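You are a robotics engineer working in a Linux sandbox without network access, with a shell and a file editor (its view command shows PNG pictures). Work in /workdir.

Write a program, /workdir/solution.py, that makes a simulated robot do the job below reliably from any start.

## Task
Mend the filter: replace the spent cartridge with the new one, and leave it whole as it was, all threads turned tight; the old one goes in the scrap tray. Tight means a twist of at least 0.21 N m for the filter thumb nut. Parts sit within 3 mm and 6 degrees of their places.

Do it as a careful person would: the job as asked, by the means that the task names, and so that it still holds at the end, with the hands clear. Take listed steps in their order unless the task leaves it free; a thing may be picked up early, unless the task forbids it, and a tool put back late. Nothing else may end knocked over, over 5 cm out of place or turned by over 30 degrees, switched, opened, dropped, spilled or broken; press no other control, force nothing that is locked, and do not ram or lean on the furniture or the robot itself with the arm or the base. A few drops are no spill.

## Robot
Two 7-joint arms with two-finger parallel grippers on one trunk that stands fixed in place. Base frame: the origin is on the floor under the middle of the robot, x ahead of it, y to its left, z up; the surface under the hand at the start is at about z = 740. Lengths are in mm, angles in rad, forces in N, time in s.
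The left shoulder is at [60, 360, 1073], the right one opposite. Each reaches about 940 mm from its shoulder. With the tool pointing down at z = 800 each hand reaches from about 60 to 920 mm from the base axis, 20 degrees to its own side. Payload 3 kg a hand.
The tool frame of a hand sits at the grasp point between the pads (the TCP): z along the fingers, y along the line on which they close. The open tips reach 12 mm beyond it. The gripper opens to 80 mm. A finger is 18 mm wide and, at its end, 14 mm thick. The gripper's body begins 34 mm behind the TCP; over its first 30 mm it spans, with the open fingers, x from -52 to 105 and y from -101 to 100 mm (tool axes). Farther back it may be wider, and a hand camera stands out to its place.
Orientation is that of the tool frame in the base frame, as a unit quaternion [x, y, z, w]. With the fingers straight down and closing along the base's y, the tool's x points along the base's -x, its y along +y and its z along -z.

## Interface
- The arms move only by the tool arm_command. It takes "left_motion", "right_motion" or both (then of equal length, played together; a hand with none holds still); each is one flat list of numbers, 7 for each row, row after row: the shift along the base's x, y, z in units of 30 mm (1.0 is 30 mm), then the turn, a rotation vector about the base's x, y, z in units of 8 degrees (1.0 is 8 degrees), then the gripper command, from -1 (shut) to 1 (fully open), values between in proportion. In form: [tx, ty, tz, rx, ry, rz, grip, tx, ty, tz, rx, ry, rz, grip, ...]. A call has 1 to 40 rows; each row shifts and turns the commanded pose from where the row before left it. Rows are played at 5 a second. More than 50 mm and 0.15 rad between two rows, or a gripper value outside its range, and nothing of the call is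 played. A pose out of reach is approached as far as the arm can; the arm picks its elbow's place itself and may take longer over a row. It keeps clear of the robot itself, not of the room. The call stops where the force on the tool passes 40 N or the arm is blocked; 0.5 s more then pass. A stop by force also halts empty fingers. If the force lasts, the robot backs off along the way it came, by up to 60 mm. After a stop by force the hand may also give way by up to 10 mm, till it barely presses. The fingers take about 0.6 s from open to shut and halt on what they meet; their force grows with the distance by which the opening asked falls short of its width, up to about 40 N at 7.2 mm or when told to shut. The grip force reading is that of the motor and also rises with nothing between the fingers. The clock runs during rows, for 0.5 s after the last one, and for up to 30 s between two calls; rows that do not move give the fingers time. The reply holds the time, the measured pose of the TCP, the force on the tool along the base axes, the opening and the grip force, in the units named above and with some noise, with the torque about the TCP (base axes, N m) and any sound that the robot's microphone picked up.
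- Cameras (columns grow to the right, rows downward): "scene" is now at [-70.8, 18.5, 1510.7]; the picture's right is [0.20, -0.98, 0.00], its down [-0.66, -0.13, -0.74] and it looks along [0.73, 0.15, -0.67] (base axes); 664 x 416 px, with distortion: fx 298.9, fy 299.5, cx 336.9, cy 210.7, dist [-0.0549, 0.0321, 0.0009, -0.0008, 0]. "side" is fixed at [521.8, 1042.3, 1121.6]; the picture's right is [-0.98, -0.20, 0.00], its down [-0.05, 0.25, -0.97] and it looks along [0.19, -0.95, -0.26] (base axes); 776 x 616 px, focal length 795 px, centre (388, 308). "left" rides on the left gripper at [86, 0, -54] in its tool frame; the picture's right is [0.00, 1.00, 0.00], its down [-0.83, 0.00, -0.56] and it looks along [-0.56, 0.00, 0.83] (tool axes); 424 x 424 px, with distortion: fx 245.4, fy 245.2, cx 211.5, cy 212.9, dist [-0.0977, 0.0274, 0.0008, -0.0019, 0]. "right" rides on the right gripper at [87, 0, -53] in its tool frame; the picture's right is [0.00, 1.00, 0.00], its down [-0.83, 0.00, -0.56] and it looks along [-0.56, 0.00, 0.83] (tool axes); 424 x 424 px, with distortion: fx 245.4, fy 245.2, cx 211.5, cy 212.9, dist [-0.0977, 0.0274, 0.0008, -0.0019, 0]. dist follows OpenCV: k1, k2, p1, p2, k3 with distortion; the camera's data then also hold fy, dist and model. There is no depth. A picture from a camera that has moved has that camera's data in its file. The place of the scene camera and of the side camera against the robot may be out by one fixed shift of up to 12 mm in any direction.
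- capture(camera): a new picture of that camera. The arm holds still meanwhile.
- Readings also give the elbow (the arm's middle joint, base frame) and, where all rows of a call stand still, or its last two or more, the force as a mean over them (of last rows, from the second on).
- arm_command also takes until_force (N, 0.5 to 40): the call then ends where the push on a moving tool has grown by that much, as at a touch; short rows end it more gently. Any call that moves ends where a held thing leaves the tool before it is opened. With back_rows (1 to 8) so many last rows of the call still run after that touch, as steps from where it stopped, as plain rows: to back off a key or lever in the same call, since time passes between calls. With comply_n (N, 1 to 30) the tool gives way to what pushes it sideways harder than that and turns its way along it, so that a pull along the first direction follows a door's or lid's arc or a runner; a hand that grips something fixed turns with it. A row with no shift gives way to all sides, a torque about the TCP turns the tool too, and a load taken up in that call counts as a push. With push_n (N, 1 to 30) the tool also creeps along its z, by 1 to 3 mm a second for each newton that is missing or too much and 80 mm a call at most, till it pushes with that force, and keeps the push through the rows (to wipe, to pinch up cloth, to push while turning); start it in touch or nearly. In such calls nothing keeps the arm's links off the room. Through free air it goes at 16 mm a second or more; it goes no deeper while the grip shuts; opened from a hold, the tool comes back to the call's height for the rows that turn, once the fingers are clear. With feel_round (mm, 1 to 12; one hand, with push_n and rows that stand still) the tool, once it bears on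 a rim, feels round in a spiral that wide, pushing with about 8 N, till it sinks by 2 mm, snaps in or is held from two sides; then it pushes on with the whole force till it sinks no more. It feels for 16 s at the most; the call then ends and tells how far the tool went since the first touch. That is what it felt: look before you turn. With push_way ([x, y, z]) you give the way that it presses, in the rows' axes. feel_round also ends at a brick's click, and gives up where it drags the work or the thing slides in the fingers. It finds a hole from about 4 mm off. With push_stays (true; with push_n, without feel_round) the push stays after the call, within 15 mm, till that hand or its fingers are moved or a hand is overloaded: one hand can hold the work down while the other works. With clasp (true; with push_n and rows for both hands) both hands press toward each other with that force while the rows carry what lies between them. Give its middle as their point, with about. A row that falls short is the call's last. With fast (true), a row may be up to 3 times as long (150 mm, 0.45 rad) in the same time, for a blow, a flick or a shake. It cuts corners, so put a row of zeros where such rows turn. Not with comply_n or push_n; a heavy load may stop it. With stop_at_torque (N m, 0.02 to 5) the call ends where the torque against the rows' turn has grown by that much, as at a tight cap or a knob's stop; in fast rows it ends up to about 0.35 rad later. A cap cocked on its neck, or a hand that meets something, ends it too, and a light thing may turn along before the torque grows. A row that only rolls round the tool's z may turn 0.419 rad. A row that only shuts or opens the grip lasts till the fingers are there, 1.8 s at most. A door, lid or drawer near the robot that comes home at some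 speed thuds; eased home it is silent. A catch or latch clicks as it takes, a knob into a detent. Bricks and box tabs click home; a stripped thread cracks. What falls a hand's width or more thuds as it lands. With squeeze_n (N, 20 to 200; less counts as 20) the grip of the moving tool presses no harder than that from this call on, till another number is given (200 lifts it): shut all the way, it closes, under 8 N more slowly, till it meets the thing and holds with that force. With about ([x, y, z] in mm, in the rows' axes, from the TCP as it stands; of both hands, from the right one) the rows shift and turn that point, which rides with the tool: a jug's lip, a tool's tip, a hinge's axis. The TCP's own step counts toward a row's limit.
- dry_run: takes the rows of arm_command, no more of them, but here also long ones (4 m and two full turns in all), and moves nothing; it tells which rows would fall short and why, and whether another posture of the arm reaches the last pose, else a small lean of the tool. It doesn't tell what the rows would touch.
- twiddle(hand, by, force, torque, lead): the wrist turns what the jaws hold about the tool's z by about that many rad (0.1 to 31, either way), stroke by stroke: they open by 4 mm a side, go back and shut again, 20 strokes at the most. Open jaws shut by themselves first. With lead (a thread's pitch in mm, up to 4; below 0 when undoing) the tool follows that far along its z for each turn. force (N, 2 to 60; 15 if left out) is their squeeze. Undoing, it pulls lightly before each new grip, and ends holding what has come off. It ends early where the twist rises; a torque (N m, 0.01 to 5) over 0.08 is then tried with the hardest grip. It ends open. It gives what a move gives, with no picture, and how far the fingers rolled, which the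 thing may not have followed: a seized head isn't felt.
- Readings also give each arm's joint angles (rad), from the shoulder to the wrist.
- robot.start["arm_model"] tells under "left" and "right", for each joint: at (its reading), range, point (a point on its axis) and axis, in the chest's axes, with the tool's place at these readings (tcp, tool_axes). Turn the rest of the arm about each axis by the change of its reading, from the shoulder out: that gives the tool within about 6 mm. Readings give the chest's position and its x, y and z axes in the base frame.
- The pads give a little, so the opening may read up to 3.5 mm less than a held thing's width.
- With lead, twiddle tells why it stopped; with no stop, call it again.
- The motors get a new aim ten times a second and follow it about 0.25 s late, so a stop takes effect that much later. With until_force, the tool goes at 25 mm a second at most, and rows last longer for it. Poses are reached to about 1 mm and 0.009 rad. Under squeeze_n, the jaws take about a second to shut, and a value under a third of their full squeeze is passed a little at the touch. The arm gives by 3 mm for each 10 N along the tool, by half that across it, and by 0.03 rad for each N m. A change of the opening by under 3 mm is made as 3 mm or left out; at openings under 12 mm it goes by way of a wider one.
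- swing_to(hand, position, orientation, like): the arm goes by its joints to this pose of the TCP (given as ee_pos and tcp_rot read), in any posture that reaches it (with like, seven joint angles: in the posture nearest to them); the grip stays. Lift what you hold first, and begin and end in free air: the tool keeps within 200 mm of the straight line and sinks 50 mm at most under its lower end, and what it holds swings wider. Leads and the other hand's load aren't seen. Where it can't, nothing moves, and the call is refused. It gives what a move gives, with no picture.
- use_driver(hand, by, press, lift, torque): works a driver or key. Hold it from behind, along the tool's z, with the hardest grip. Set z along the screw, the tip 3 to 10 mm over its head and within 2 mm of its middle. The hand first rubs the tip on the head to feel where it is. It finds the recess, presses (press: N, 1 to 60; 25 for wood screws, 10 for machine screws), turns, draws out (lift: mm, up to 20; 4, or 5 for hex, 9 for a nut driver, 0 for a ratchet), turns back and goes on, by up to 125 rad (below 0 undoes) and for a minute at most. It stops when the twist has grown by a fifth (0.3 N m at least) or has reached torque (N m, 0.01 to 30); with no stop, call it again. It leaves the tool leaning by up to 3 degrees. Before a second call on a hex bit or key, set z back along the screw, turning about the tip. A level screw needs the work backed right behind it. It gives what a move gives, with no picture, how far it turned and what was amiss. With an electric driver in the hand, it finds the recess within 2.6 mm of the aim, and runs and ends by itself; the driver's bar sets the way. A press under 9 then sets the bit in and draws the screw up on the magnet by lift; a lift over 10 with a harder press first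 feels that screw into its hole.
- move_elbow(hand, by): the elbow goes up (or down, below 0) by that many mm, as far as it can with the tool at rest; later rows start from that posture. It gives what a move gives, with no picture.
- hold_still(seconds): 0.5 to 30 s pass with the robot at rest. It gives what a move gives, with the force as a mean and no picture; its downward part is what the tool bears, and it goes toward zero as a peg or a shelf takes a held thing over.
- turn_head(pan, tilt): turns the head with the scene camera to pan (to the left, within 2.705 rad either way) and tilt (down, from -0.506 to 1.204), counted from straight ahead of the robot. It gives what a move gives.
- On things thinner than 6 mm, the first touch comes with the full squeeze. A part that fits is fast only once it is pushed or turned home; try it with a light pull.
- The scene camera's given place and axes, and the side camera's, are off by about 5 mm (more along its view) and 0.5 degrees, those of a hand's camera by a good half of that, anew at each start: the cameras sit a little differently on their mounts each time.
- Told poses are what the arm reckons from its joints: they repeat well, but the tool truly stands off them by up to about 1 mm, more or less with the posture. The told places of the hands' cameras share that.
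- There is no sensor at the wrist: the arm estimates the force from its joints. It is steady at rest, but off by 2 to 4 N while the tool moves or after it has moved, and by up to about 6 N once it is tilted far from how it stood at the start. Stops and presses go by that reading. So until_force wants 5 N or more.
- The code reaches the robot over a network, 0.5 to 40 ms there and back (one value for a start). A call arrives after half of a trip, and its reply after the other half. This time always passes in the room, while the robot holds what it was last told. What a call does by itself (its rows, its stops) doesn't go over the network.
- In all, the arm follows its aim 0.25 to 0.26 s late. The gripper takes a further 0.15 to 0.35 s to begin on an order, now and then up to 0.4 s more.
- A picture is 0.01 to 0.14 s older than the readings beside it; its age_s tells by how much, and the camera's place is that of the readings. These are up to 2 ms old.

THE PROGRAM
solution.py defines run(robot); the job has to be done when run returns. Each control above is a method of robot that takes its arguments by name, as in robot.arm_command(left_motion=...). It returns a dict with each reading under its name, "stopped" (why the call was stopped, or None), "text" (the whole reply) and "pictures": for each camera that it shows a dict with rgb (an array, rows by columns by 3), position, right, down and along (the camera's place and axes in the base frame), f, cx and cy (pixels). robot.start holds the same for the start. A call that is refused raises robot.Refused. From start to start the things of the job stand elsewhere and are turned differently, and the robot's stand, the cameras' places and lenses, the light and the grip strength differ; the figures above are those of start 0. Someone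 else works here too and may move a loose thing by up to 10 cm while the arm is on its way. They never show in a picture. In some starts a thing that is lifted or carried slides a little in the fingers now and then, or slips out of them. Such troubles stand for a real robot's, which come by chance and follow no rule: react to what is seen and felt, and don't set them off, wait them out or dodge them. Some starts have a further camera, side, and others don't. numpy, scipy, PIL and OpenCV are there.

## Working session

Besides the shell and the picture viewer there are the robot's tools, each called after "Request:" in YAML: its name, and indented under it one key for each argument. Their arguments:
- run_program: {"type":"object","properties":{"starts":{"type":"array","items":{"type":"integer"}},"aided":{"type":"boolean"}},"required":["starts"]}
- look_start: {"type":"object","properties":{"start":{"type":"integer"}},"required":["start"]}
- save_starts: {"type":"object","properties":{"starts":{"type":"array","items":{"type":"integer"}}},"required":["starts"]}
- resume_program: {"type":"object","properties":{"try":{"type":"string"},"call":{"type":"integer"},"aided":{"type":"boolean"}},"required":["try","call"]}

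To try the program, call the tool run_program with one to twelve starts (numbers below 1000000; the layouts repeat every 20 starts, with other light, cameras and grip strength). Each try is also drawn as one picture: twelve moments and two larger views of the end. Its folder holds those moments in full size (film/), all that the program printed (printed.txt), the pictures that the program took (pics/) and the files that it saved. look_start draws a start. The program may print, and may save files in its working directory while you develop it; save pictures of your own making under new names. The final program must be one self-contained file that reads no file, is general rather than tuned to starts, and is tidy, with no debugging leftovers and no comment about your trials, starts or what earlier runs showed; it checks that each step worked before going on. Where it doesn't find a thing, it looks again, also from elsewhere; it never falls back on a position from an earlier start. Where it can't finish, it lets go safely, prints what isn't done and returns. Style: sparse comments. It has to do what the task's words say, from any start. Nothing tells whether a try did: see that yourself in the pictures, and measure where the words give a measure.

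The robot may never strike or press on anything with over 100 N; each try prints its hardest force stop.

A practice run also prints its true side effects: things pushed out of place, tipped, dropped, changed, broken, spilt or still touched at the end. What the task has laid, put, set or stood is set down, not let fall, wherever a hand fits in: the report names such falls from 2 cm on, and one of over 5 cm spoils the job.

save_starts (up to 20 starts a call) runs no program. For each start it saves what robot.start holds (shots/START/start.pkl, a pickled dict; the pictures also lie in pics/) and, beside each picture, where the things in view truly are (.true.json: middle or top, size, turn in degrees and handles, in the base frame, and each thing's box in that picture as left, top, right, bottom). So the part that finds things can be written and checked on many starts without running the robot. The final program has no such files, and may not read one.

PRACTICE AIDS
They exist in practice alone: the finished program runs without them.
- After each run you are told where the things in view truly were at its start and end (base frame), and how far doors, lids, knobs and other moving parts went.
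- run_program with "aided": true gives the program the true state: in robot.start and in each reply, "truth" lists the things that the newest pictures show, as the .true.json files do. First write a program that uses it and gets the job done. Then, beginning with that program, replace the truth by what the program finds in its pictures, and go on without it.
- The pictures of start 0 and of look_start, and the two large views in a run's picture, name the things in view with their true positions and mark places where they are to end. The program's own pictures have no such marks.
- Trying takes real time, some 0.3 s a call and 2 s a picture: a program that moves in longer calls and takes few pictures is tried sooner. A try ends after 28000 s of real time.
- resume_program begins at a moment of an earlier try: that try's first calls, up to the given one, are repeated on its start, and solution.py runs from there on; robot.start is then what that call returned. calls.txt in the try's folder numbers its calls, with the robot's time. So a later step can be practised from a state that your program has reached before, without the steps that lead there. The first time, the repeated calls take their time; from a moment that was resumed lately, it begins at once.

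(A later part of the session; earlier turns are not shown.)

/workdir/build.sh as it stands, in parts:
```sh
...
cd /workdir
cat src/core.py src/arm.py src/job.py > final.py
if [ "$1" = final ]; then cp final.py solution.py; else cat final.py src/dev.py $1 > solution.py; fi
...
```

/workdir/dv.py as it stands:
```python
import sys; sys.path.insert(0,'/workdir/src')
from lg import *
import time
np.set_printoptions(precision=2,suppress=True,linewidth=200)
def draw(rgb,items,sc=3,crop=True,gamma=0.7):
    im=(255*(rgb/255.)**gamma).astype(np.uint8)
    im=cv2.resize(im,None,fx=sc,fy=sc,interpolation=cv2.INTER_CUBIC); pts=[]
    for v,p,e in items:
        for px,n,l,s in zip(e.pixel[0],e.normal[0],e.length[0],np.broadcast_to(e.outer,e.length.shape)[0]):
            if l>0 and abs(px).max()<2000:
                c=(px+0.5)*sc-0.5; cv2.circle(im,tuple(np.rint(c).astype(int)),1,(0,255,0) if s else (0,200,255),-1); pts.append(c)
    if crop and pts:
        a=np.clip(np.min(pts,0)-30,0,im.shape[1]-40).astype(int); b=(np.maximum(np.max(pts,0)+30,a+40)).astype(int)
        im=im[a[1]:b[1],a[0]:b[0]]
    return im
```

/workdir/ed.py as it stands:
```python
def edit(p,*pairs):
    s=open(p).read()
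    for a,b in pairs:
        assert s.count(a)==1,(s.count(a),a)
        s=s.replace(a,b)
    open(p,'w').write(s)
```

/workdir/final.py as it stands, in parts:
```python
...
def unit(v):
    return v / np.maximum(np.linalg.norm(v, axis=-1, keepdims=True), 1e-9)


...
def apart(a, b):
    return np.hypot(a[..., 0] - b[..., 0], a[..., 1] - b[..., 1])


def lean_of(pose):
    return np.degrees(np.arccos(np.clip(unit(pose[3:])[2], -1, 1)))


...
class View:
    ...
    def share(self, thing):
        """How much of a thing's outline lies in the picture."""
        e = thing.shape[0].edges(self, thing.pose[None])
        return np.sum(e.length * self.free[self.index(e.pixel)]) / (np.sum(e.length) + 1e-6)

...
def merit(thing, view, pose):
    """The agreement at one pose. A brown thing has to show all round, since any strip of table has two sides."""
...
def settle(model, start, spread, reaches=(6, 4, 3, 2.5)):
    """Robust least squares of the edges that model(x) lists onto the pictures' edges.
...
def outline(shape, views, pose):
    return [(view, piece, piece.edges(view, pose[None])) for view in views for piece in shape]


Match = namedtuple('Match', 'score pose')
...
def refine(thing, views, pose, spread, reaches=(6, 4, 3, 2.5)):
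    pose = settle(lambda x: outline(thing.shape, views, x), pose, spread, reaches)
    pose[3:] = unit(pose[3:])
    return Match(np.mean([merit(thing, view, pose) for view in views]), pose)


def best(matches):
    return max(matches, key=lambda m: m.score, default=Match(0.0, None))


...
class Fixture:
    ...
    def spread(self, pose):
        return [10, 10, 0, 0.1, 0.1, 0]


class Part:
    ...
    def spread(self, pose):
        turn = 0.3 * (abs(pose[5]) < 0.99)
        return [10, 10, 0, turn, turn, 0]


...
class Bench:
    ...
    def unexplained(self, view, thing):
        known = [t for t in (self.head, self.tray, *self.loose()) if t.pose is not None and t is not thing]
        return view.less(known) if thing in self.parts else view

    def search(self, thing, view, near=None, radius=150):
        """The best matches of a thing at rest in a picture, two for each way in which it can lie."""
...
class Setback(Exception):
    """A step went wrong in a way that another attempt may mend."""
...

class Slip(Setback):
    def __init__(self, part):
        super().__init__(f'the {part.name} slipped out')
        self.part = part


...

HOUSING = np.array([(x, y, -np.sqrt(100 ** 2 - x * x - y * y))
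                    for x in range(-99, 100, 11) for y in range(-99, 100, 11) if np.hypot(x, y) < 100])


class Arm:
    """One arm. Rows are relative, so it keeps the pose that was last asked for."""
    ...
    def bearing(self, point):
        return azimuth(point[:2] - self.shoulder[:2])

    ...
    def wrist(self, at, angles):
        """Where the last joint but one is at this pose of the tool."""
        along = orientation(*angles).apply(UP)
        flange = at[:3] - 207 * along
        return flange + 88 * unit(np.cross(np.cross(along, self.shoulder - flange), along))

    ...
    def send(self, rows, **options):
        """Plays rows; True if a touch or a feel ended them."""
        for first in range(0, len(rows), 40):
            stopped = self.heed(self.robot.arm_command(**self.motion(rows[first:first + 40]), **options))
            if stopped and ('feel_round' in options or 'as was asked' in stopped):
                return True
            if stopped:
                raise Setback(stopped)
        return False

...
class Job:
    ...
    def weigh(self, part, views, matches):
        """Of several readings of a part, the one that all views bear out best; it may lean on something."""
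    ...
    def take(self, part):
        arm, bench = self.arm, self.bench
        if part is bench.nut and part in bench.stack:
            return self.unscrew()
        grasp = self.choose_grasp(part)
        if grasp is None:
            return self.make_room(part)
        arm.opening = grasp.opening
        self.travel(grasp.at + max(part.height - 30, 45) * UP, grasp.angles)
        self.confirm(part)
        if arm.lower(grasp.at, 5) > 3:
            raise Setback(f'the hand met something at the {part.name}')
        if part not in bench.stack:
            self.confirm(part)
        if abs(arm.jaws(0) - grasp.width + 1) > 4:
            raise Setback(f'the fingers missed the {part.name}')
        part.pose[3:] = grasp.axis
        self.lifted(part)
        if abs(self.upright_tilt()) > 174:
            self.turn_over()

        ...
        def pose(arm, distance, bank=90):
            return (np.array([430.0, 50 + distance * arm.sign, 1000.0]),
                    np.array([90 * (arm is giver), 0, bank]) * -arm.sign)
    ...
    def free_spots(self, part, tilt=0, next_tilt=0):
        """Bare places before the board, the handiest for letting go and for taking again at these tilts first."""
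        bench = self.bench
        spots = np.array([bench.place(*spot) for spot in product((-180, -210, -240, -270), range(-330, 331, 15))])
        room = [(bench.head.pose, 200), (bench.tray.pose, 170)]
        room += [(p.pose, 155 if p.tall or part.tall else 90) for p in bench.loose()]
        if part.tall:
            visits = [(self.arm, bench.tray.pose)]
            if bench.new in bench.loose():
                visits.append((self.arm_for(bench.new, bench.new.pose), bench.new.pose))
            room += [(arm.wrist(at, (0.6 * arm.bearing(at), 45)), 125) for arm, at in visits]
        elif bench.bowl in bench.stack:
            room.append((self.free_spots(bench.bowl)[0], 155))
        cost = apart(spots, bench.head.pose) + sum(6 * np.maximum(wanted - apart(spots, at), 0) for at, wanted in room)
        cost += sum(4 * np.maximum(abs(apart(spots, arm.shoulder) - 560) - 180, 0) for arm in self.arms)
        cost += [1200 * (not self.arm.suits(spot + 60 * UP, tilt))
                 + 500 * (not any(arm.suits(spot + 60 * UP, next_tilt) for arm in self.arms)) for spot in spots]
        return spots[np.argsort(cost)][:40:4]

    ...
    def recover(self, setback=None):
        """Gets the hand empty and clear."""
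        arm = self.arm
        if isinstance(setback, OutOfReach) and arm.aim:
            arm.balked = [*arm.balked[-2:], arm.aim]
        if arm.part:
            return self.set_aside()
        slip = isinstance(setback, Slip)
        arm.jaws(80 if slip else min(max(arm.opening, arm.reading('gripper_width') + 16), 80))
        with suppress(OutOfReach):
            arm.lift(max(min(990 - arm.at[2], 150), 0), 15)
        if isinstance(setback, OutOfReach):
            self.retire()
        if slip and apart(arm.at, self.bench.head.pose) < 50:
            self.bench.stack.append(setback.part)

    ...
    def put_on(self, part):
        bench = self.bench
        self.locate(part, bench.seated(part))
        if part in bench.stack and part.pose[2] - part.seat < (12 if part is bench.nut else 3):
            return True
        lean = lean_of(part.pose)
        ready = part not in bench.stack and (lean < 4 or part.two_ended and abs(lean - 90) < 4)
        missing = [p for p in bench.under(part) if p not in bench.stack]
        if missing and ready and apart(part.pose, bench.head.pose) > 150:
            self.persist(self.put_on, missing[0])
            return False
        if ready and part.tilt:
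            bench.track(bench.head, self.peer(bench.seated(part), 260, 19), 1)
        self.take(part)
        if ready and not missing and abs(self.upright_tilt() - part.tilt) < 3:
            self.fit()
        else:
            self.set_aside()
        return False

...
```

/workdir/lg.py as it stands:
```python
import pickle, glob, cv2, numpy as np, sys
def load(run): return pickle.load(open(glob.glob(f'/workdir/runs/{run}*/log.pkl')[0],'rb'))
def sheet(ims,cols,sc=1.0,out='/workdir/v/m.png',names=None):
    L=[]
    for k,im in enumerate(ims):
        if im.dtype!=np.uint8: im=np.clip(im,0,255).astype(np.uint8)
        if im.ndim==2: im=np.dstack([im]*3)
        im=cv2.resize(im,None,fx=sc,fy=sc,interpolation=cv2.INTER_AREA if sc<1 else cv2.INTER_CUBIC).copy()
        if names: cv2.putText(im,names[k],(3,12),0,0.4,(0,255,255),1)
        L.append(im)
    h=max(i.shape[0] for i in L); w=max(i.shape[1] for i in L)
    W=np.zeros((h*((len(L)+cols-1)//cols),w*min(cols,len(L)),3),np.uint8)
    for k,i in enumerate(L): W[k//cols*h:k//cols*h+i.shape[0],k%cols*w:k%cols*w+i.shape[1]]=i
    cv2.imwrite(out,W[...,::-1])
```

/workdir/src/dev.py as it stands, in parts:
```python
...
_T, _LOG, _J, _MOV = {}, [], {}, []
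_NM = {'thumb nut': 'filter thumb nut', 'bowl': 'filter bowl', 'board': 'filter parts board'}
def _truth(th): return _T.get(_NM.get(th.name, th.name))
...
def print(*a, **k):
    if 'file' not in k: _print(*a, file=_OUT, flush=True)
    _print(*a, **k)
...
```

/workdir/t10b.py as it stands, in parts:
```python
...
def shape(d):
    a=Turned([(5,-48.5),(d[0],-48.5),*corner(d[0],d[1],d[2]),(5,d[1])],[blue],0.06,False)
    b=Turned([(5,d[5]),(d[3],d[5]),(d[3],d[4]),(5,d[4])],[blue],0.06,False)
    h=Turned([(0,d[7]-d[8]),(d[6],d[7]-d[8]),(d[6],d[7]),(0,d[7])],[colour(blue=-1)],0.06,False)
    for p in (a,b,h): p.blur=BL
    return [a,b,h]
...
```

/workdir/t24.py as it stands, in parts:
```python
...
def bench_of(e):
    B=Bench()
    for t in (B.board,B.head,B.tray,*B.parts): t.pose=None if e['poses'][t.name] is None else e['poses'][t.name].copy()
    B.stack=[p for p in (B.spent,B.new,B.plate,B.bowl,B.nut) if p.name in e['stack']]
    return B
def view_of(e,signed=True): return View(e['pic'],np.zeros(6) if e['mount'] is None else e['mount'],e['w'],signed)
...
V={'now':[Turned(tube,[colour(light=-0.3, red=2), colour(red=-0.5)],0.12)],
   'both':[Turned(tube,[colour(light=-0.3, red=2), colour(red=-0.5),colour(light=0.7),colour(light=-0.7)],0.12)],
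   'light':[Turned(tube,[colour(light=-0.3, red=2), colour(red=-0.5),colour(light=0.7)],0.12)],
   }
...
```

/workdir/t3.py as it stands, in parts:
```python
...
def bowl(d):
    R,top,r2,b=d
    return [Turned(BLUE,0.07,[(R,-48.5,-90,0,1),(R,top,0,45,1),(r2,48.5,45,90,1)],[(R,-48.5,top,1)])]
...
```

View /workdir/runs/033_start112/film.png

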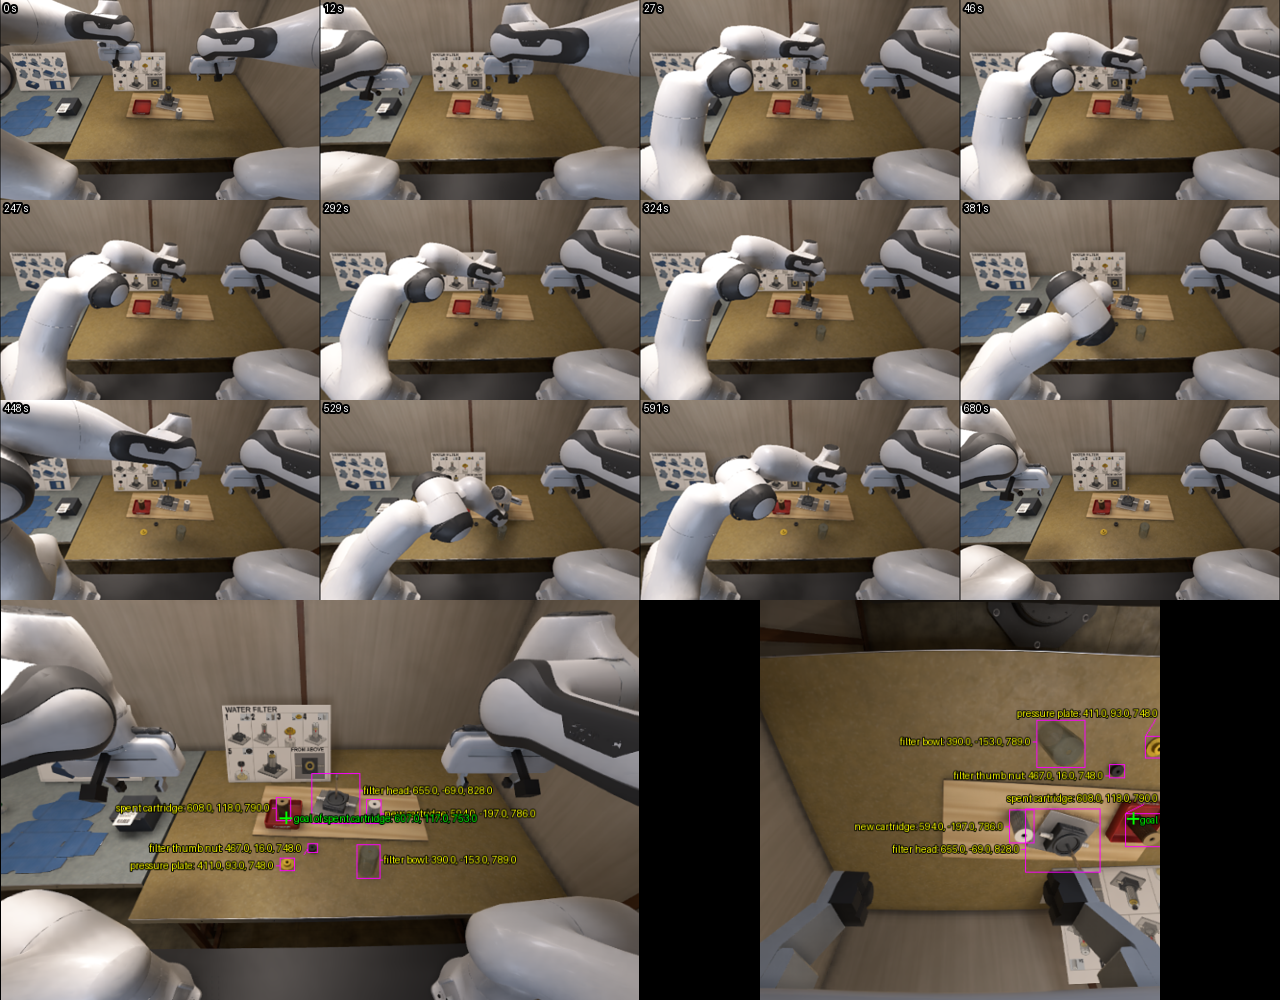

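```bash
cd /workdir && cut -c1-200 runs/033_start112/dev.txt | sed -n 1,24p; cat > t56.py <<'E'
import sys; sys.path.insert(0,'/workdir')
from final import *
from lg import load
import pickle
np.set_printoptions(precision=1,suppress=True,linewidth=200)
L=load('033_start112')
for i in range(20,42): e=L[i]; print(i,round(e['clock']),e['tag'][:30],e['poses']['bowl'][:3] if e['poses']['bowl'] is not None else None)
class R:
    Refused=Exception
    start=pickle.load(open('shots/12/start.pkl','rb'))
a=Arm(R(),'left'); print(a.wrist(np.array([598.,-199,829]),(-30,45)))
M=R.start['arm_model']['left']; print(M)
E
python t56.py | cut -c1-900
```

```text
[    38] calibrate left [ 0.6 -0.1 -2.8] [0.3, -0.32, -0.11] filter head [654.4 -69.  749. ] lean 90 az 72
[    46] height_on_rod   0.76 rise 0
[    46] height_on_rod   0.76 rise 0
[    46] examine_rod #11 True thumb nut [654.4 -68.9 896. ] lean 0 az 0 head [654.4 -68.9]
[   201]   stop: twiddle it has come off its thread and is still held [654.2, -69.7, 916.2] [-0.7, 0.0, 0.7] []
[   248] placing   [467.   14.8 754.5] [0.  0.1]
[   262] lower   above 8.9 z 755.4 F [-0.5  0.2 -1. ]
[   273] height_on_rod   0.16 rise 0
[   284] lower   above 8.3 z 900.3 F [1.  2.4 1.9]
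[   286] examine_rod #14 True bowl [654.1 -68.9 839.5] lean 0 az 0 head [654.1 -68.9]
[   286] choose_grasp   left [654.1 -68.9 876. ] [0. 0.] open 80
[   293] placing   [ 368.9 -130.   824.9] [ 0.  -0.1]
[   310] lower   above 7.9 z 824.8 F [-2.6  0.7  0.4]
[   323] height_on_rod   0.65 rise 0
[   323] height_on_rod   0.65 rise 0
[   323] examine_rod #18 True pressure plate [654.3 -68.9 874. ] lean 0 az 0 head [654.3 -68.9]
[   323] choose_grasp   left [654.3 -68.9 886. ] [0. 0.] open 50
[   328] placing   [411.2  93.  759.5] [ 0.  -0.1]
[   343] lower   above 8.2 z 759.7 F [-2.2  0.4  2.8]
[   356] height_on_rod   0.77 rise 0
[   356] height_on_rod   0.77 rise 0
[   356] examine_rod #22 True spent cartridge [654.2 -68.8 828.5] lean 0 az 0 head [654.2 -68.8]
[   356] choose_grasp   left [654.2 -68.8 856.4] [-30.  45.] open 68
[   363]   dry: left hand would fall short: row 2 (row 2: joint 6 at its end (1 is at the shoulder); short by 26.0 mm and 0.0 
20 354 examine_rod:spent cartridge lo [ 369.9 -130.2  788.4]
21 356 examine_rod:spent cartridge lo [ 369.9 -130.2  788.4]
22 359 confirm:spent cartridge take:s [ 369.9 -130.2  788.4]
23 373 scrap throw_out:spent cartridg [ 369.9 -130.2  788.4]
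24 391 overview lookouts [ 369.9 -130.2  788.4]
25 399 examine:spent cartridge locate [ 369.9 -130.2  788.4]
26 402 examine:spent cartridge locate [ 369.9 -130.2  788.4]
27 406 overview lookouts [ 369.9 -130.2  788.4]
28 410 examine:new cartridge locate:n [ 369.9 -130.2  788.4]
29 412 examine:new cartridge locate:n [ 369.9 -130.2  788.4]
30 415 put_on:new cartridge <module> [ 369.9 -130.2  788.4]
31 418 confirm:new cartridge take:new [ 369.9 -130.2  788.4]
32 424 overview lookouts [ 369.9 -130.2  788.4]
33 430 examine:new cartridge locate:n [ 369.9 -130.2  788.4]
34 433 examine:new cartridge locate:n [ 369.9 -130.2  788.4]
35 435 put_on:new cartridge <module> [ 369.9 -130.2  788.4]
36 438 confirm:new cartridge take:new [ 369.9 -130.2  788.4]
37 448 overview lookouts [ 369.9 -130.2  788.4]
38 453 examine:new cartridge locate:n [ 369.9 -130.2  788.4]
39 456 examine:new cartridge locate:n [ 369.9 -130.2  788.4]
40 459 put_on:new cartridge <module> [ 369.9 -130.2  788.4]
41 461 confirm:new cartridge take:new [ 369.9 -130.2  788.4]
[448.  -59.7 922.2]
{'at': [0.18361, 0.18239, 0.07732, 1.60239, -0.01396, 1.35717, 0.26267], 'range': [[-2.86234, 2.86234], [-1.72788, 1.72788], [-2.86234, 2.86234], [0.10472, 3.03687], [-2.86234, 2.86234], [-0.57596, 3.12414], [-3.64774, 2.07694]], 'point': [[60.0, 360.0, 0.0], [60.0, 360.0, 0.0], [116.4, 349.5, 310.8], [194.7, 328.5, 295.8], [574.3, 227.7, 295.1], [574.3, 227.7, 295.1], [659.3, 204.8, 188.1]], 'axis': [[0.0, 0.0, -1.0], [0.1826, 0.9832, 0.0], [-0.1784, 0.0331, -0.9834], [0.2567, 0.9664, -0.014], [-0.9438, 0.2538, 0.2119], [0.2596, 0.9657, -0.0003], [0.0, 0.0003, 1.0]], 'slides': [False, False, False, False, False, False, False], 'tcp': [659.3, 204.7, 88.1], 'tool_axes': [[-1.0, -0.0001, 0.0], [-0.0001, 1.0, -0.0003], [0.0, -0.0003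, -1.0]]}
```

```bash
cd /workdir && cat > t57.py <<'E'
from t24 import *
L=load('033_start112'); ims=[];names=[]
for i in (24,27,32,36,37,42,47,82):
    e=L[i]; B=bench_of(e); v=view_of(e)
    ims.append(draw(e['pic']['rgb'],outline(B.bowl.shape[:1],[v],B.bowl.pose),1,False)); m=best(B.search(B.bowl,v,B.bowl.pose))
    names.append(f"{i} {e['clock']:.0f} {e['tag'][:10]} sh {v.share(B.bowl):.2f} {m.score:.2f} {m.pose[:2].round() if m.score else ''} {B.bowl.pose[:2].round()}")
sheet(ims,4,1.0,names=names)
E
python t57.py; ls runs/033_start112/film
```

```text
00_0s.png
01_12s.png
02_27s.png
03_46s.png
04_247s.png
05_292s.png
06_324s.png
07_381s.png
08_448s.png
09_529s.png
10_591s.png
11_680s.png
```

View /workdir/v/m.png

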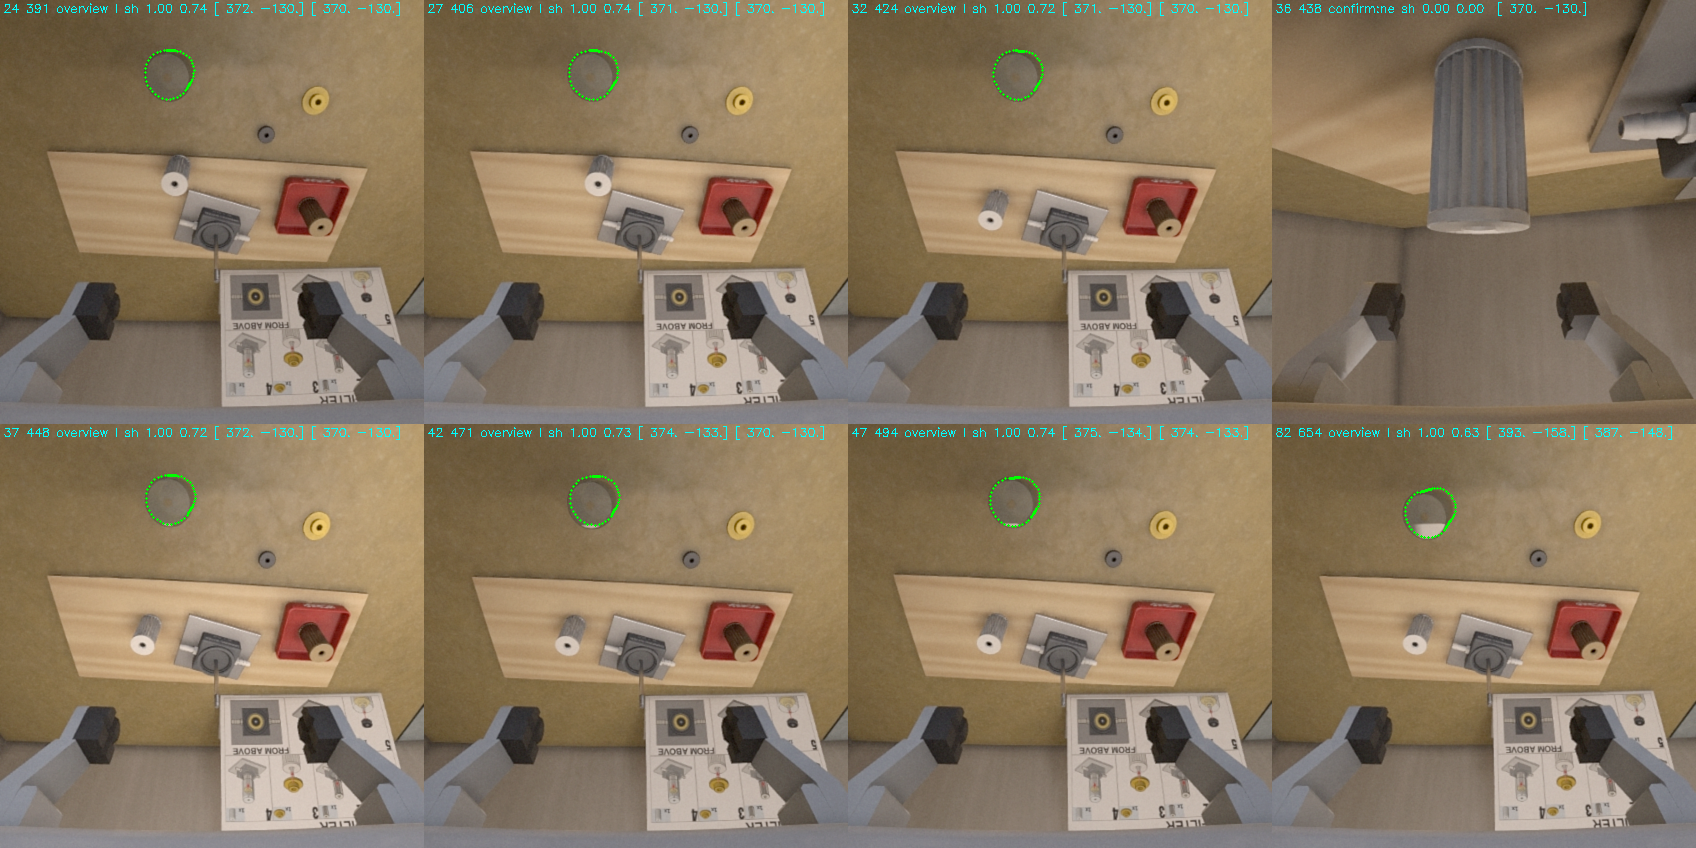

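```bash
cd /workdir && cat > fk.py <<'E'
import sys; sys.path.insert(0,'/workdir')
from final import *
import pickle,glob
np.set_printoptions(precision=1,suppress=True,linewidth=200)
class R:
    Refused=Exception
    start=pickle.load(open('shots/12/start.pkl','rb'))
ARMS={s:Arm(R(),s) for s in('left','right')}
def fk(side,q):
    M=R.start['arm_model'][side]; P=np.array(M['point'],float); A=np.array(M['axis'],float); tcp=np.array(M['tcp']); T=np.array(M['tool_axes'],float)
    for k in range(7):
        r=Rot.from_rotvec(A[k]*(q[k]-M['at'][k])); c=P[k].copy()
        P[k+1:]=r.apply(P[k+1:]-c)+c if k<6 else P[k+1:]; A[k+1:]=r.apply(A[k+1:]) if k<6 else A[k+1:]; tcp=r.apply(tcp-c)+c; T=r.apply(T)
    o=np.array([0,0,1073.]); return P+o,A,tcp+o,T
if __name__=='__main__':
    P,A,tcp,T=fk('left',[1.2,0.98,-0.46,1.69,0.03,-0.19,0.53]); print(P,A,tcp,T)
E
python fk.py
```

```text
[[  60.   360.  1073. ]
 [  60.   360.  1073. ]
 [ 155.1  115.3 1249. ]
 [ 204.1   90.3 1187.6]
 [ 447.6  -56.7  916.8]
 [ 447.6  -56.7  916.8]
 [ 538.4 -159.3  896.3]] [[ 0.   0.  -1. ]
 [ 0.9  0.4  0. ]
 [-0.3  0.8 -0.6]
 [ 0.7  0.6  0.4]
 [-0.6  0.2  0.8]
 [ 0.7  0.6  0.4]
 [-0.6  0.4  0.7]] [ 600.2 -194.9  826.2] [[-0.6  0.3 -0.7]
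 [ 0.5  0.9 -0. ]
 [ 0.6 -0.4 -0.7]]
```

```bash
cd /workdir && for s in 115 117 118; do echo == $s; grep -v "height_on_rod\|ELBOW\|dry:" runs/033_start$s/dev.txt | cut -c1-150 | awk 'NR>14' | head -48; done
```

```text
== 115
[   343] examine_rod #22 True spent cartridge [643.7 -28.8 828.5] lean 0 az 0 head [643.7 -28.8]
[   343] choose_grasp   left [643.7 -28.8 856.4] [-15.  45.] open 68
[   350] placing   [605.7 152.1 818.7] [ 0.  45.1]
[   368] lower   above 7.9 z 818.6 F [-0.4 -1.   1.2]
[   389] weigh   0.81 lean 0
[   389] examine #27 True spent cartridge [606.1 150.8 790.5] lean 0 az 0
[   402] weigh   0.83 lean 0
[   402] examine #30 True new cartridge [ 624.9 -209.9  786.5] lean 0 az 0
[   405] choose_grasp   left [ 624.9 -209.9  810. ] [-30.  45.] open 68
[   421] check_hold   [16.4 -0.  16.7] 45.1
[   425] check_hold   [16.4 -0.  16.7] 45.1
[   440] lower   above 12.2 z 852.1 F [-3.   2.2  3.9]
[   458] examine_rod #39 True new cartridge [643.7 -28.7 828.5] lean 0 az 0 head [643.7 -28.7]
[   468] weigh   0.91 lean 0
[   468] examine #42 True pressure plate [ 459.5 -209.7  748. ] lean 0 az 0
[   468] choose_grasp   left [ 459.5 -209.7  760. ] [0. 0.] open 50
[   483] check_hold   [ 0.  0. 12.] 0.1
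[   492] lower   above 11.6 z 885.6 F [ 0.6 -1.4  2.5]
[   503] examine_rod #49 True pressure plate [643.4 -28.9 874. ] lean 0 az 0 head [643.4 -28.9]
[   514] weigh   0.66 lean 0
[   514] examine #52 True bowl [438.5  46.6 788.5] lean 0 az 0
[   514] choose_grasp   left [438.5  46.6 825. ] [0. 0.] open 80
[   528] check_hold   [-0.   0.  36.5] 0.1
[   544] lower   above 11.8 z 875.8 F [0.  1.7 1.1]
[   567] lower   above 8.7 z 900.7 F [-0.4  0.6  2.2]
[   570] examine_rod #59 True bowl [643.2 -28.2 839.5] lean 0 az 0 head [643.2 -28.2]
[   580] weigh   0.75 lean 5
[   580] examine #62 True thumb nut [ 460.9 -119.   751.5] lean 5 az -102
[   580] choose_grasp   left [ 460.8 -119.5  758. ] [0. 0.] open 54
[   589] placing   [436.7  46.1 755.1] [ 0.  -0.8]
[   600] lower   above 11.3 z 758.4 F [-0.7  0.5  2. ]
[   613] weigh   0.77 lean 24
[   613] examine #67 True thumb nut [439.   45.4 751.5] lean 24 az 176
[   613] choose_grasp   left [436.2  45.6 757.7] [-4. 20.] open 54
[   620] placing   [436.9  46.1 755.1] [ 0.  -3.8]
[   628] lower   above 14.0 z 761.1 F [-0.5 -0.3  1.4]
[   641] weigh   0.77 lean 12
[   641] examine #72 True thumb nut [428.8  45.7 751.5] lean 12 az -152
[   641] choose_grasp   left [427.6  45.1 758. ] [27.6 10. ] open 54
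[   648] placing   [436.7  46.1 754.7] [ 0.  -2.3]
[   656] lower   above 13.0 z 759.7 F [0.  0.8 2.4]
[   669] weigh   0.79 lean 24
[   669] examine #77 True thumb nut [433.3  45.4 751.5] lean 24 az -176
[   669] choose_grasp   left [430.6  45.2 757.7] [ 3.5 20. ] open 54
[   677] placing   [436.8  46.1 754.7] [ 0.  -3.8]
[   685] lower   above 13.6 z 760.3 F [-1.3 -0.6  2.2]
[   697] weigh   0.79 lean 0
[   697] examine #82 True thumb nut [425.6  48.  748. ] lean 0 az 0
== 117
[   352] examine_rod #22 True spent cartridge [720.8 123.5 828.5] lean 0 az 0 head [720.8 123.5]
[   352] choose_grasp   left [720.8 123.5 856.4] [-15.  45.] open 68
[   358] placing   [648.4 302.4 818.4] [15.  45.1]
[   367] placing   [651.5 312.5 818.4] [15.  45.1]
[   378] lower   above 8.0 z 818.4 F [-1.7 -1.1  0.8]
[   398] weigh   0.80 lean 0
[   398] examine #28 True spent cartridge [651.8 311.9 790.5] lean 0 az 0
[   403] SWING left ([330.3, 340.0, 1149.7], [2.316, 1.192, -2.574, 2.609, 0.527, 1.648, -0.548])
[   419] weigh   0.80 lean 0
[   419] examine #31 True new cartridge [555.  -37.8 786.5] lean 0 az 0
[   423] choose_grasp   left [555.  -37.8 810. ] [-30.  45.] open 68
[   439] check_hold   [16.8 -0.  16.7] 45.1
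[   443] check_hold   [16.8 -0.  16.7] 45.1
[   458] lower   above 12.2 z 852.4 F [-1.2 -0.2 -0.2]
[   472] examine_rod #40 True new cartridge [720.6 123.4 831.5] lean 0 az 0 head [720.6 123.4]
[   472] choose_grasp   left [720.6 123.4 856.4] [-15.  45.] open 68
[   479] placing   [ 481.7 -201.3  802.6] [-30.  45.]
[   498] lower   above 10.8 z 805.4 F [-0.9  0.3  0.3]
[   516] weigh   0.87 lean 0
[   516] examine #44 True new cartridge [ 481.2 -203.2  777.5] lean 0 az 0
[   522] choose_grasp   left [ 481.2 -203.2  801. ] [-30.  45.] open 68
[   542] check_hold   [16.7 -0.  16.3] 44.9
[   546] check_hold   [16.7 -0.  16.3] 44.9
[   561] lower   above 11.6 z 851.4 F [-1.1 -1.2  0.5]
[   574] examine_rod #53 True new cartridge [720.5 123.4 828.5] lean 0 az 0 head [720.5 123.4]
[   585] weigh   0.90 lean 0
[   585] examine #56 True pressure plate [399.7 -61.7 748. ] lean 0 az 0
[   585] choose_grasp   left [399.7 -61.7 760. ] [0. 0.] open 50
[   603] check_hold   [-0.2 -0.  12.1] -0.1
[   612] lower   above 11.9 z 886.0 F [-1.5  0.1 -0.3]
[   623] examine_rod #63 True pressure plate [720.5 123.2 874. ] lean 0 az 0 head [720.5 123.2]
[   634] weigh   0.76 lean 0
[   634] examine #66 True bowl [503.5 157.7 788.5] lean 0 az 0
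[   634] choose_grasp   left [503.5 157.7 825. ] [0. 0.] open 80
[   649] check_hold   [ 0.1  0.  36.3] -0.1
[   664] lower   above 12.0 z 875.8 F [-1.1  0.   0.7]
[   686] lower   above 8.3 z 900.3 F [-0.6 -0.3  0.2]
[   689] examine_rod #73 True bowl [720.6 123.2 839.5] lean 0 az 0 head [720.6 123.2]
[   698] weigh   0.71 lean 0
[   698] examine #76 True thumb nut [403.9  27.1 748. ] lean 0 az 0
[   698] choose_grasp   left [403.9  27.1 754.5] [0. 0.] open 54
[   718] check_hold   [ 0.2 -0.   7. ] 0.1
[   725] lower   above 12.1 z 911.1 F [-1.2  0.7  0.2]
[   736] examine_rod #83 True thumb nut [720.4 123.2 904. ] lean 0 az 0 head [720.4 123.2]
[   868]   stop: twiddle the twist at the wrist rose to the torque asked for [720.8, 123.6, 902.5] [-2.1, 0.9, -1.8] []
[   912] examine_rod #86 True thumb nut [720.4 123.1 896. ] lean 0 az 0 head [720.4 123.1]
[   929] pull_tight True [0.26, 0.17, 0.25, 0.22, 0.18, 0.04, 0.05, 0.1, 0.54, 0.48, 0.56, 0.6, 0.64, 0.66]
[   941] weigh   0.77 lean 0
== 118
[   345] examine_rod #22 True spent cartridge [653.4   6.1 828.5] lean 0 az 0 head [653.4   6.1]
[   345] choose_grasp   left [653.4   6.1 856.4] [-15.  45.] open 68
[   351] placing   [575.2 174.6 818.3] [15.  45.1]
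[   360] placing   [583.8 177.8 818.3] [15.  45.1]
[   370] lower   above 8.3 z 818.6 F [-0.7  1.4 -0.1]
[   391] weigh   0.82 lean 0
[   391] examine #28 True spent cartridge [584.5 179.1 790.5] lean 0 az 0
[   396] SWING left ([330.2, 340.4, 1149.7], [2.334, 1.182, -2.583, 2.609, 0.515, 1.639, -0.534])
[   415] weigh   0.79 lean 0
[   415] examine #31 True new cartridge [ 598.7 -249.3  786.5] lean 0 az 0
[   419] choose_grasp   left [ 598.7 -249.3  810. ] [-30.  45.] open 68
[   436] check_hold   [16.7  0.  16.5] 45.1
[   439] check_hold   [16.7  0.  16.5] 45.1
[   454] lower   above 12.2 z 852.1 F [-2.1  0.1  0. ]
[   475] examine_rod #40 True new cartridge [653.1   5.9 828.5] lean 0 az 0 head [653.1   5.9]
[   486] weigh   0.79 lean 0
[   486] examine #43 True pressure plate [378.9 -90.4 748. ] lean 0 az 0
[   486] choose_grasp   left [378.9 -90.4 760. ] [0. 0.] open 50
[   502] check_hold   [-0.2 -0.  11.9] -0.1
[   510] lower   above 12.0 z 885.9 F [-1.   0.9 -0.6]
[   521] examine_rod #50 True pressure plate [653.3   6.1 874. ] lean 0 az 0 head [653.3   6.1]
[   532] weigh   0.44 lean 0
[   540] weigh   0.70 lean 0
[   540] examine #56 True bowl [387.5  43.2 788.5] lean 0 az 0
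[   540] choose_grasp   left [387.5  43.2 825. ] [0. 0.] open 80
[   558] check_hold   [-0.3  0.  36. ] -0.2
[   573] lower   above 11.9 z 875.4 F [-0.6 -0.4  1. ]
[   595] lower   above 8.3 z 900.3 F [ 0.  -1.2  0.3]
[   597] examine_rod #63 True bowl [653.2   6.4 839.5] lean 0 az 0 head [653.2   6.4]
[   607] weigh   0.72 lean 5
[   607] examine #66 True thumb nut [ 472.7 -111.4  751.5] lean 5 az -161
[   607] choose_grasp   left [ 472.2 -111.6  758. ] [0. 0.] open 54
[   615] placing   [ 472.6 -111.2  754.3] [ 0.  -4.4]
[   622] lower   above 11.7 z 758.0 F [ 1.2 -0.2 -0.5]
[   637] weigh   0.73 lean 6
[   637] examine #71 True thumb nut [ 472.4 -111.   751.5] lean 6 az -164
[   637] choose_grasp   left [ 471.8 -111.2  758. ] [0. 0.] open 54
[   647] placing   [ 472.7 -111.2  754.9] [ 0.  -5.3]
[   654] lower   above 12.3 z 759.2 F [-1.7  1.   0.4]
[   668] weigh   0.75 lean 5
[   668] examine #76 True thumb nut [ 471.8 -110.4  751.5] lean 5 az -166
[   668] choose_grasp   left [ 471.2 -110.5  758. ] [0. 0.] open 54
[   676] placing   [ 472.2 -111.2  754.2] [ 0.  -5.4]
[   683] lower   above 12.1 z 758.3 F [ 0.6 -1.   1.4]
[   696] weigh   0.71 lean 6
[   696] examine #81 True thumb nut [ 471.4 -110.8  751.5] lean 6 az -150
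[   696] choose_grasp   left [ 470.9 -111.1  758. ] [0. 0.] open 54
[   705] placing   [ 472.5 -111.2  754.5] [ 0.  -4.9]
```

```bash
cd /workdir && cat > e2.py <<'E'
from ed import edit
edit('src/core.py',
("""    pose = settle(lambda x: outline(thing.shape, views, x), pose, spread, reaches)
    pose[3:] = unit(pose[3:])
    return Match(np.mean([merit(thing, view, pose) for view in views]), pose)
""","""    \"\"\"Fits a thing to the pictures. It keeps its lean unless the last number of the spread frees that.\"\"\"
    def posed(x):
        return np.r_[x[:3], unit(x[3:] if spread[5] else np.r_[unit(x[3:5]) * np.hypot(*pose[3:5]), pose[5]])]
    fitted = posed(settle(lambda x: outline(thing.shape, views, posed(x)), pose, spread, reaches))
    return Match(np.mean([merit(thing, view, fitted) for view in views]), fitted)
"""))
edit('src/arm.py',
("""class Slip(Setback):""","""class Blocked(Setback):
    \"\"\"The arm met something on its way.\"\"\"


class Slip(Setback):"""),
("""            if stopped:
                raise Setback(stopped)
        return False""","""            if stopped:
                raise Blocked(stopped)
        return False"""),
("""HOUSING = np.array([(x, y, -np.sqrt(100 ** 2 - x * x - y * y))
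                    for x in range(-99, 100, 11) for y in range(-99, 100, 11) if np.hypot(x, y) < 100])
""","""# The underside of the wrist's housing, which reaches far out to the side.
HOUSING = np.array([(x, y, -100 * (1 - (np.hypot(x, y) / 135) ** 3) ** (1 / 3))
                    for x in range(-132, 133, 12) for y in range(-132, 133, 12) if np.hypot(x, y) < 135])
"""))
edit('src/job.py',
("raise Setback(f'the hand met something at the {part.name}')","raise Blocked(f'the hand met something at the {part.name}')"),
("if isinstance(setback, OutOfReach) and arm.aim:","if isinstance(setback, (OutOfReach, Blocked)) and arm.aim:"),
("(12 if part is bench.nut else 3)","(12 if part is bench.nut else 6)"),
("for arm, at in visits]","for arm, at in visits]"),
("(0.6 * arm.bearing(at), 45)), 125)","(0.6 * arm.bearing(at), 45)), 155)"))
E
python e2.py; ./build.sh; cat > t58.py <<'E'
import sys; sys.path.insert(0,'/workdir')
import final
from t24 import *
class J: weigh=final.Job.weigh
ims=[];names=[]
for run,idx in (('033_start115',(60,65,70,75,80)),('033_start118',(64,69,74,79))):
    L=load(run)
    for i in idx:
        B=bench_of(L[i+1]); j=J(); j.bench=B; p=B.nut; g=p.pose; V=[view_of(L[i]),view_of(L[i+1])]
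        M=B.search(p,V[0],g); V=[B.unexplained(v,p) for v in V]; M=[m for m in M if apart(m.pose,g)<30]+B.search(p,V[1],g,30)
        m=j.weigh(p,V,M); fr=refine(p,V,m.pose,[10,10,10,0,0,0]); print(run,i,L[i]['tag'][:8],f'{m.score:.2f}',m.pose[:3],round(lean_of(m.pose)),'free z',round(fr.pose[2],1),round(fr.score,2),[(round(x.score,2),round(lean_of(x.pose))) for x in M][:8])
        if len(ims)<8:
            for v,e in zip(V,L[i:i+2]): ims.append(draw(e['pic']['rgb'],outline(p.shape,[v],m.pose),4))
sheet(ims,4,1.0)
E
python t58.py | sed 's/np.float64//g'
```

```text
033_start115 60 examine: 0.72 [ 461.95 -119.39  748.  ] 0 free z 748.0 0.72 [((0.73), 0), ((0.59), 45), ((0.59), 180), ((0.46), 90), ((0.43), 90), ((0.3), 45), ((0.17), 0), ((0.14), 180)]
033_start115 65 examine: 0.77 [438.46  45.66 748.  ] 0 free z 749.2 0.78 [((0.77), 0), ((0.65), 45), ((0.64), 180), ((0.53), 45), ((0.42), 90), ((0.26), 90), ((0.11), 0), ((0.1), 180)]
033_start115 70 examine: 0.77 [429.09  45.25 748.  ] 0 free z 750.0 0.78 [((0.77), 0), ((0.64), 45), ((0.63), 180), ((0.52), 45), ((0.45), 90), ((0.45), 90), ((0.21), 180), ((0.19), 0)]
033_start115 75 examine: 0.78 [432.59  45.27 748.  ] 0 free z 749.0 0.77 [((0.78), 0), ((0.65), 180), ((0.64), 45), ((0.55), 45), ((0.41), 90), ((0.39), 90), ((0.19), 180), ((0.18), 0)]
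033_start115 80 examine: 0.79 [425.63  48.04 748.  ] 0 free z 748.8 0.79 [((0.8), 0), ((0.69), 180), ((0.68), 45), ((0.55), 45), ((0.46), 90), ((0.39), 90), ((0.21), 180), ((0.19), 0)]
033_start118 64 examine: 0.72 [ 473.52 -111.52  748.  ] 0 free z 747.0 0.71 [((0.69), 0), ((0.58), 180), ((0.56), 45), ((0.48), 45), ((0.36), 90), ((0.22), 90), ((0.14), 180), ((0.12), 0)]
033_start118 69 examine: 0.71 [ 473.1  -111.09  748.  ] 0 free z 747.0 0.7 [((0.71), 0), ((0.59), 45), ((0.58), 180), ((0.48), 45), ((0.34), 90), ((0.26), 90), ((0.14), 0), ((0.12), 180)]
033_start118 74 examine: 0.73 [ 472.47 -110.45  748.  ] 0 free z 748.1 0.73 [((0.72), 0), ((0.57), 45), ((0.57), 180), ((0.49), 45), ((0.36), 90), ((0.23), 90), ((0.14), 180), ((0.12), 0)]
033_start118 79 examine: 0.70 [ 472.3  -110.98  748.  ] 0 free z 746.9 0.7 [((0.71), 0), ((0.6), 45), ((0.56), 180), ((0.5), 45), ((0.41), 90), ((0.31), 90), ((0.11), 0), ((0.08), 180)]
```

View /workdir/v/m.png

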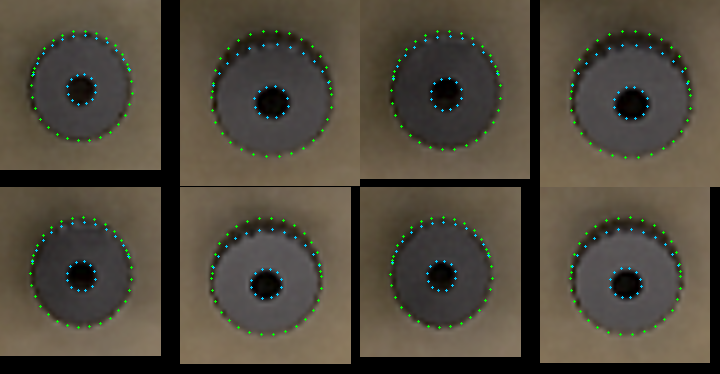

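```bash
cd /workdir && cat > t59.py <<'E'
import sys; sys.path.insert(0,'/workdir')
import final, glob, pickle
from t24 import *
from multiprocessing import Pool
from collections import Counter
class J: weigh=final.Job.weigh
NM={'thumb nut': 'filter thumb nut', 'bowl': 'filter bowl'}
def one(f):
    out=[]
    try: L=pickle.load(open(f,'rb'))
    except Exception: return out
    for i in range(len(L)-1):
        a,b=L[i],L[i+1]
        if not(a['tag'].startswith('examine:') and b['tag']==a['tag'] and b.get('truth') and a.get('truth') and 'poses' in b): continue
        name=a['tag'].split(':')[1].rsplit(' ',1)[0]
        if name not in b['poses'] or b['poses'][name] is None or b['p'][2]>a['p'][2]-30: continue
        T=[[t for t in e['truth'] if t['name']==NM.get(name,name)] for e in (a,b)]
        if not(T[0] and T[1]) or np.linalg.norm(np.subtract(T[0][0]['centre'],T[1][0]['centre']))>2: continue
        t=T[1][0]; B=bench_of(b); j=J(); j.bench=B; p=[q for q in B.parts if q.name==name][0]; g=p.pose
        if apart(g,np.array(t['centre']))>30: continue
        V=[view_of(a),view_of(b)]; M=B.search(p,V[0],g); V=[B.unexplained(v,p) for v in V]; M=[m for m in M if apart(m.pose,g)<30]+B.search(p,V[1],g,30)
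        if not M: continue
        m=j.weigh(p,V,M); ln=lean_of(m.pose); tt=t['tilt']
        if p.two_ended or name=='bowl' and 30<tt<150: ln,tt=90-abs(90-ln),90-abs(90-tt)
        out.append((f[5:-8],i,name,round(m.score,2),round(ln),tt,(m.pose[:3]-t['centre']).round(1).tolist()))
    return out
if __name__=='__main__':
    R=sum(Pool(8).map(one,[f for f in sorted(glob.glob('runs/0*/log.pkl')) if int(f[5:8])>=11]),[])
    print(len(R),Counter((r[2][:5],10*round(r[5]/10)) for r in R))
    for r in R:
        if abs(r[4]-r[5])>5 or np.abs(r[6]).max()>3.2 or r[3]<0.5: print(*r)
E
time python t59.py | sed 's/np.float64//g'
```

```text
380 Counter({('bowl', 0): 64, ('spent', 90): 63, ('new c', 0): 61, ('spent', 0): 59, ('thumb', 0): 50, ('press', 0): 42, ('press', 180): 10, ('thumb', 180): 8, ('new c', 90): 6, ('bowl', 90): 6, ('press', 20): 6, ('bowl', 180): 5})
013_start12 61 thumb nut 0.56 45 0 [0.8, 0.4, 3.5]
016_start13 38 spent cartridge 0.64 90 90 [0.9, -4.1, 0.0]
016_start13 40 spent cartridge 0.64 90 90 [1.5, -4.3, 0.0]
016_start13 42 spent cartridge 0.65 90 90 [0.6, -4.1, 0.0]
016_start13 55 spent cartridge 0.64 90 90 [0.6, -4.4, 0.0]
016_start13 57 spent cartridge 0.66 90 90 [0.7, -4.2, 0.0]
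016_start13 65 spent cartridge 0.67 90 90 [0.8, -4.1, 0.0]
016_start13 67 spent cartridge 0.66 90 90 [0.7, -4.0, 0.0]
016_start13 69 spent cartridge 0.66 90 90 [0.7, -4.2, 0.0]
016_start13 73 spent cartridge 0.66 90 90 [0.8, -4.6, 0.0]
016_start13 75 spent cartridge 0.67 90 90 [0.8, -4.3, 0.0]
016_start13 77 spent cartridge 0.66 90 90 [0.9, -3.8, 0.0]
016_start13 93 spent cartridge 0.68 90 90 [0.9, -4.4, 0.0]
016_start13 111 spent cartridge 0.68 90 90 [1.1, -4.3, 0.0]
016_start13 113 spent cartridge 0.66 90 90 [0.5, -4.6, 0.0]
016_start13 115 spent cartridge 0.67 90 90 [0.9, -4.5, 0.0]
016_start13 122 spent cartridge 0.67 90 90 [0.4, -4.1, 0.0]
016_start13 124 spent cartridge 0.68 90 90 [1.0, -4.1, 0.0]
016_start13 126 spent cartridge 0.66 90 90 [0.4, -4.3, 0.0]
016_start13 142 spent cartridge 0.66 90 90 [1.4, -4.3, 0.0]
016_start13 144 spent cartridge 0.68 90 90 [1.5, -4.2, 0.0]
016_start13 146 spent cartridge 0.67 90 90 [0.9, -4.1, 0.0]
016_start13 155 spent cartridge 0.54 90 90 [1.3, -3.5, 0.0]
016_start13 157 spent cartridge 0.67 90 90 [0.7, -4.5, 0.0]
016_start13 159 spent cartridge 0.67 90 90 [0.8, -4.3, 0.0]
016_start13 162 spent cartridge 0.66 90 90 [0.9, -4.3, 0.0]
016_start13 164 spent cartridge 0.66 90 90 [0.9, -4.1, 0.0]
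016_start13 176 spent cartridge 0.68 90 90 [1.0, -4.2, 0.0]
016_start13 178 spent cartridge 0.67 90 90 [0.8, -4.4, 0.0]
016_start13 180 spent cartridge 0.66 90 90 [1.3, -4.1, 0.0]
016_start13 187 spent cartridge 0.66 90 90 [1.0, -4.2, 0.0]
016_start13 189 spent cartridge 0.67 90 90 [0.8, -4.2, 0.0]
016_start13 191 spent cartridge 0.67 90 90 [0.7, -4.4, 0.0]
016_start13 194 spent cartridge 0.65 90 90 [0.5, -4.3, 0.0]
016_start13 196 spent cartridge 0.66 90 90 [1.1, -4.0, 0.0]
016_start13 198 spent cartridge 0.67 90 90 [1.5, -4.1, 0.0]
016_start13 213 spent cartridge 0.68 90 90 [1.5, -4.2, 0.0]
016_start13 215 spent cartridge 0.68 90 90 [0.9, -4.3, 0.0]
016_start13 217 spent cartridge 0.66 90 90 [0.8, -4.3, 0.0]
016_start13 235 spent cartridge 0.67 90 90 [1.0, -3.7, 0.0]
016_start13 237 spent cartridge 0.67 90 90 [0.9, -3.9, 0.0]
016_start13 239 spent cartridge 0.65 90 90 [0.8, -4.8, 0.0]
016_start13 245 spent cartridge 0.67 90 90 [0.9, -4.8, 0.0]
016_start13 247 spent cartridge 0.67 90 90 [0.9, -4.5, 0.0]
016_start13 249 spent cartridge 0.67 90 90 [0.8, -4.5, 0.0]
016_start13 252 spent cartridge 0.65 90 90 [0.9, -4.8, 0.0]
016_start13 254 spent cartridge 0.67 90 90 [0.9, -4.6, 0.0]
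016_start13 256 spent cartridge 0.66 90 90 [1.0, -3.8, 0.0]
016_start13 277 spent cartridge 0.67 90 90 [0.6, -3.9, 0.0]
016_start13 284 spent cartridge 0.61 90 90 [1.3, -3.6, 0.0]
016_start13 286 spent cartridge 0.66 90 90 [0.8, -4.5, 0.0]
016_start13 288 spent cartridge 0.67 90 90 [0.6, -4.1, 0.0]
016_start13 291 spent cartridge 0.67 90 90 [1.2, -4.3, 0.0]
016_start13 293 spent cartridge 0.66 90 90 [1.0, -4.3, 0.0]
016_start13 295 thumb nut 0.45 0 0 [-0.2, 0.2, 0.0]
016_start13 297 thumb nut 0.48 0 0 [-0.5, -0.1, 0.0]
016_start13 302 spent cartridge 0.66 90 90 [1.4, -4.4, 0.0]
016_start13 304 spent cartridge 0.66 90 90 [0.6, -4.6, 0.0]
016_start13 306 spent cartridge 0.67 90 90 [1.3, -4.3, 0.0]
016_start13 312 spent cartridge 0.62 90 90 [1.2, -4.2, 0.0]
016_start13 314 spent cartridge 0.66 90 90 [0.6, -4.5, 0.0]
016_start13 316 spent cartridge 0.67 90 90 [1.0, -4.3, 0.0]
016_start13 319 spent cartridge 0.66 90 90 [1.2, -4.4, 0.0]
016_start13 321 spent cartridge 0.66 90 90 [1.1, -4.0, 0.0]
016_start13 323 spent cartridge 0.67 90 90 [0.7, -4.3, 0.0]
real	4m48.095s
user	8m52.057s
sys	0m10.028s
```

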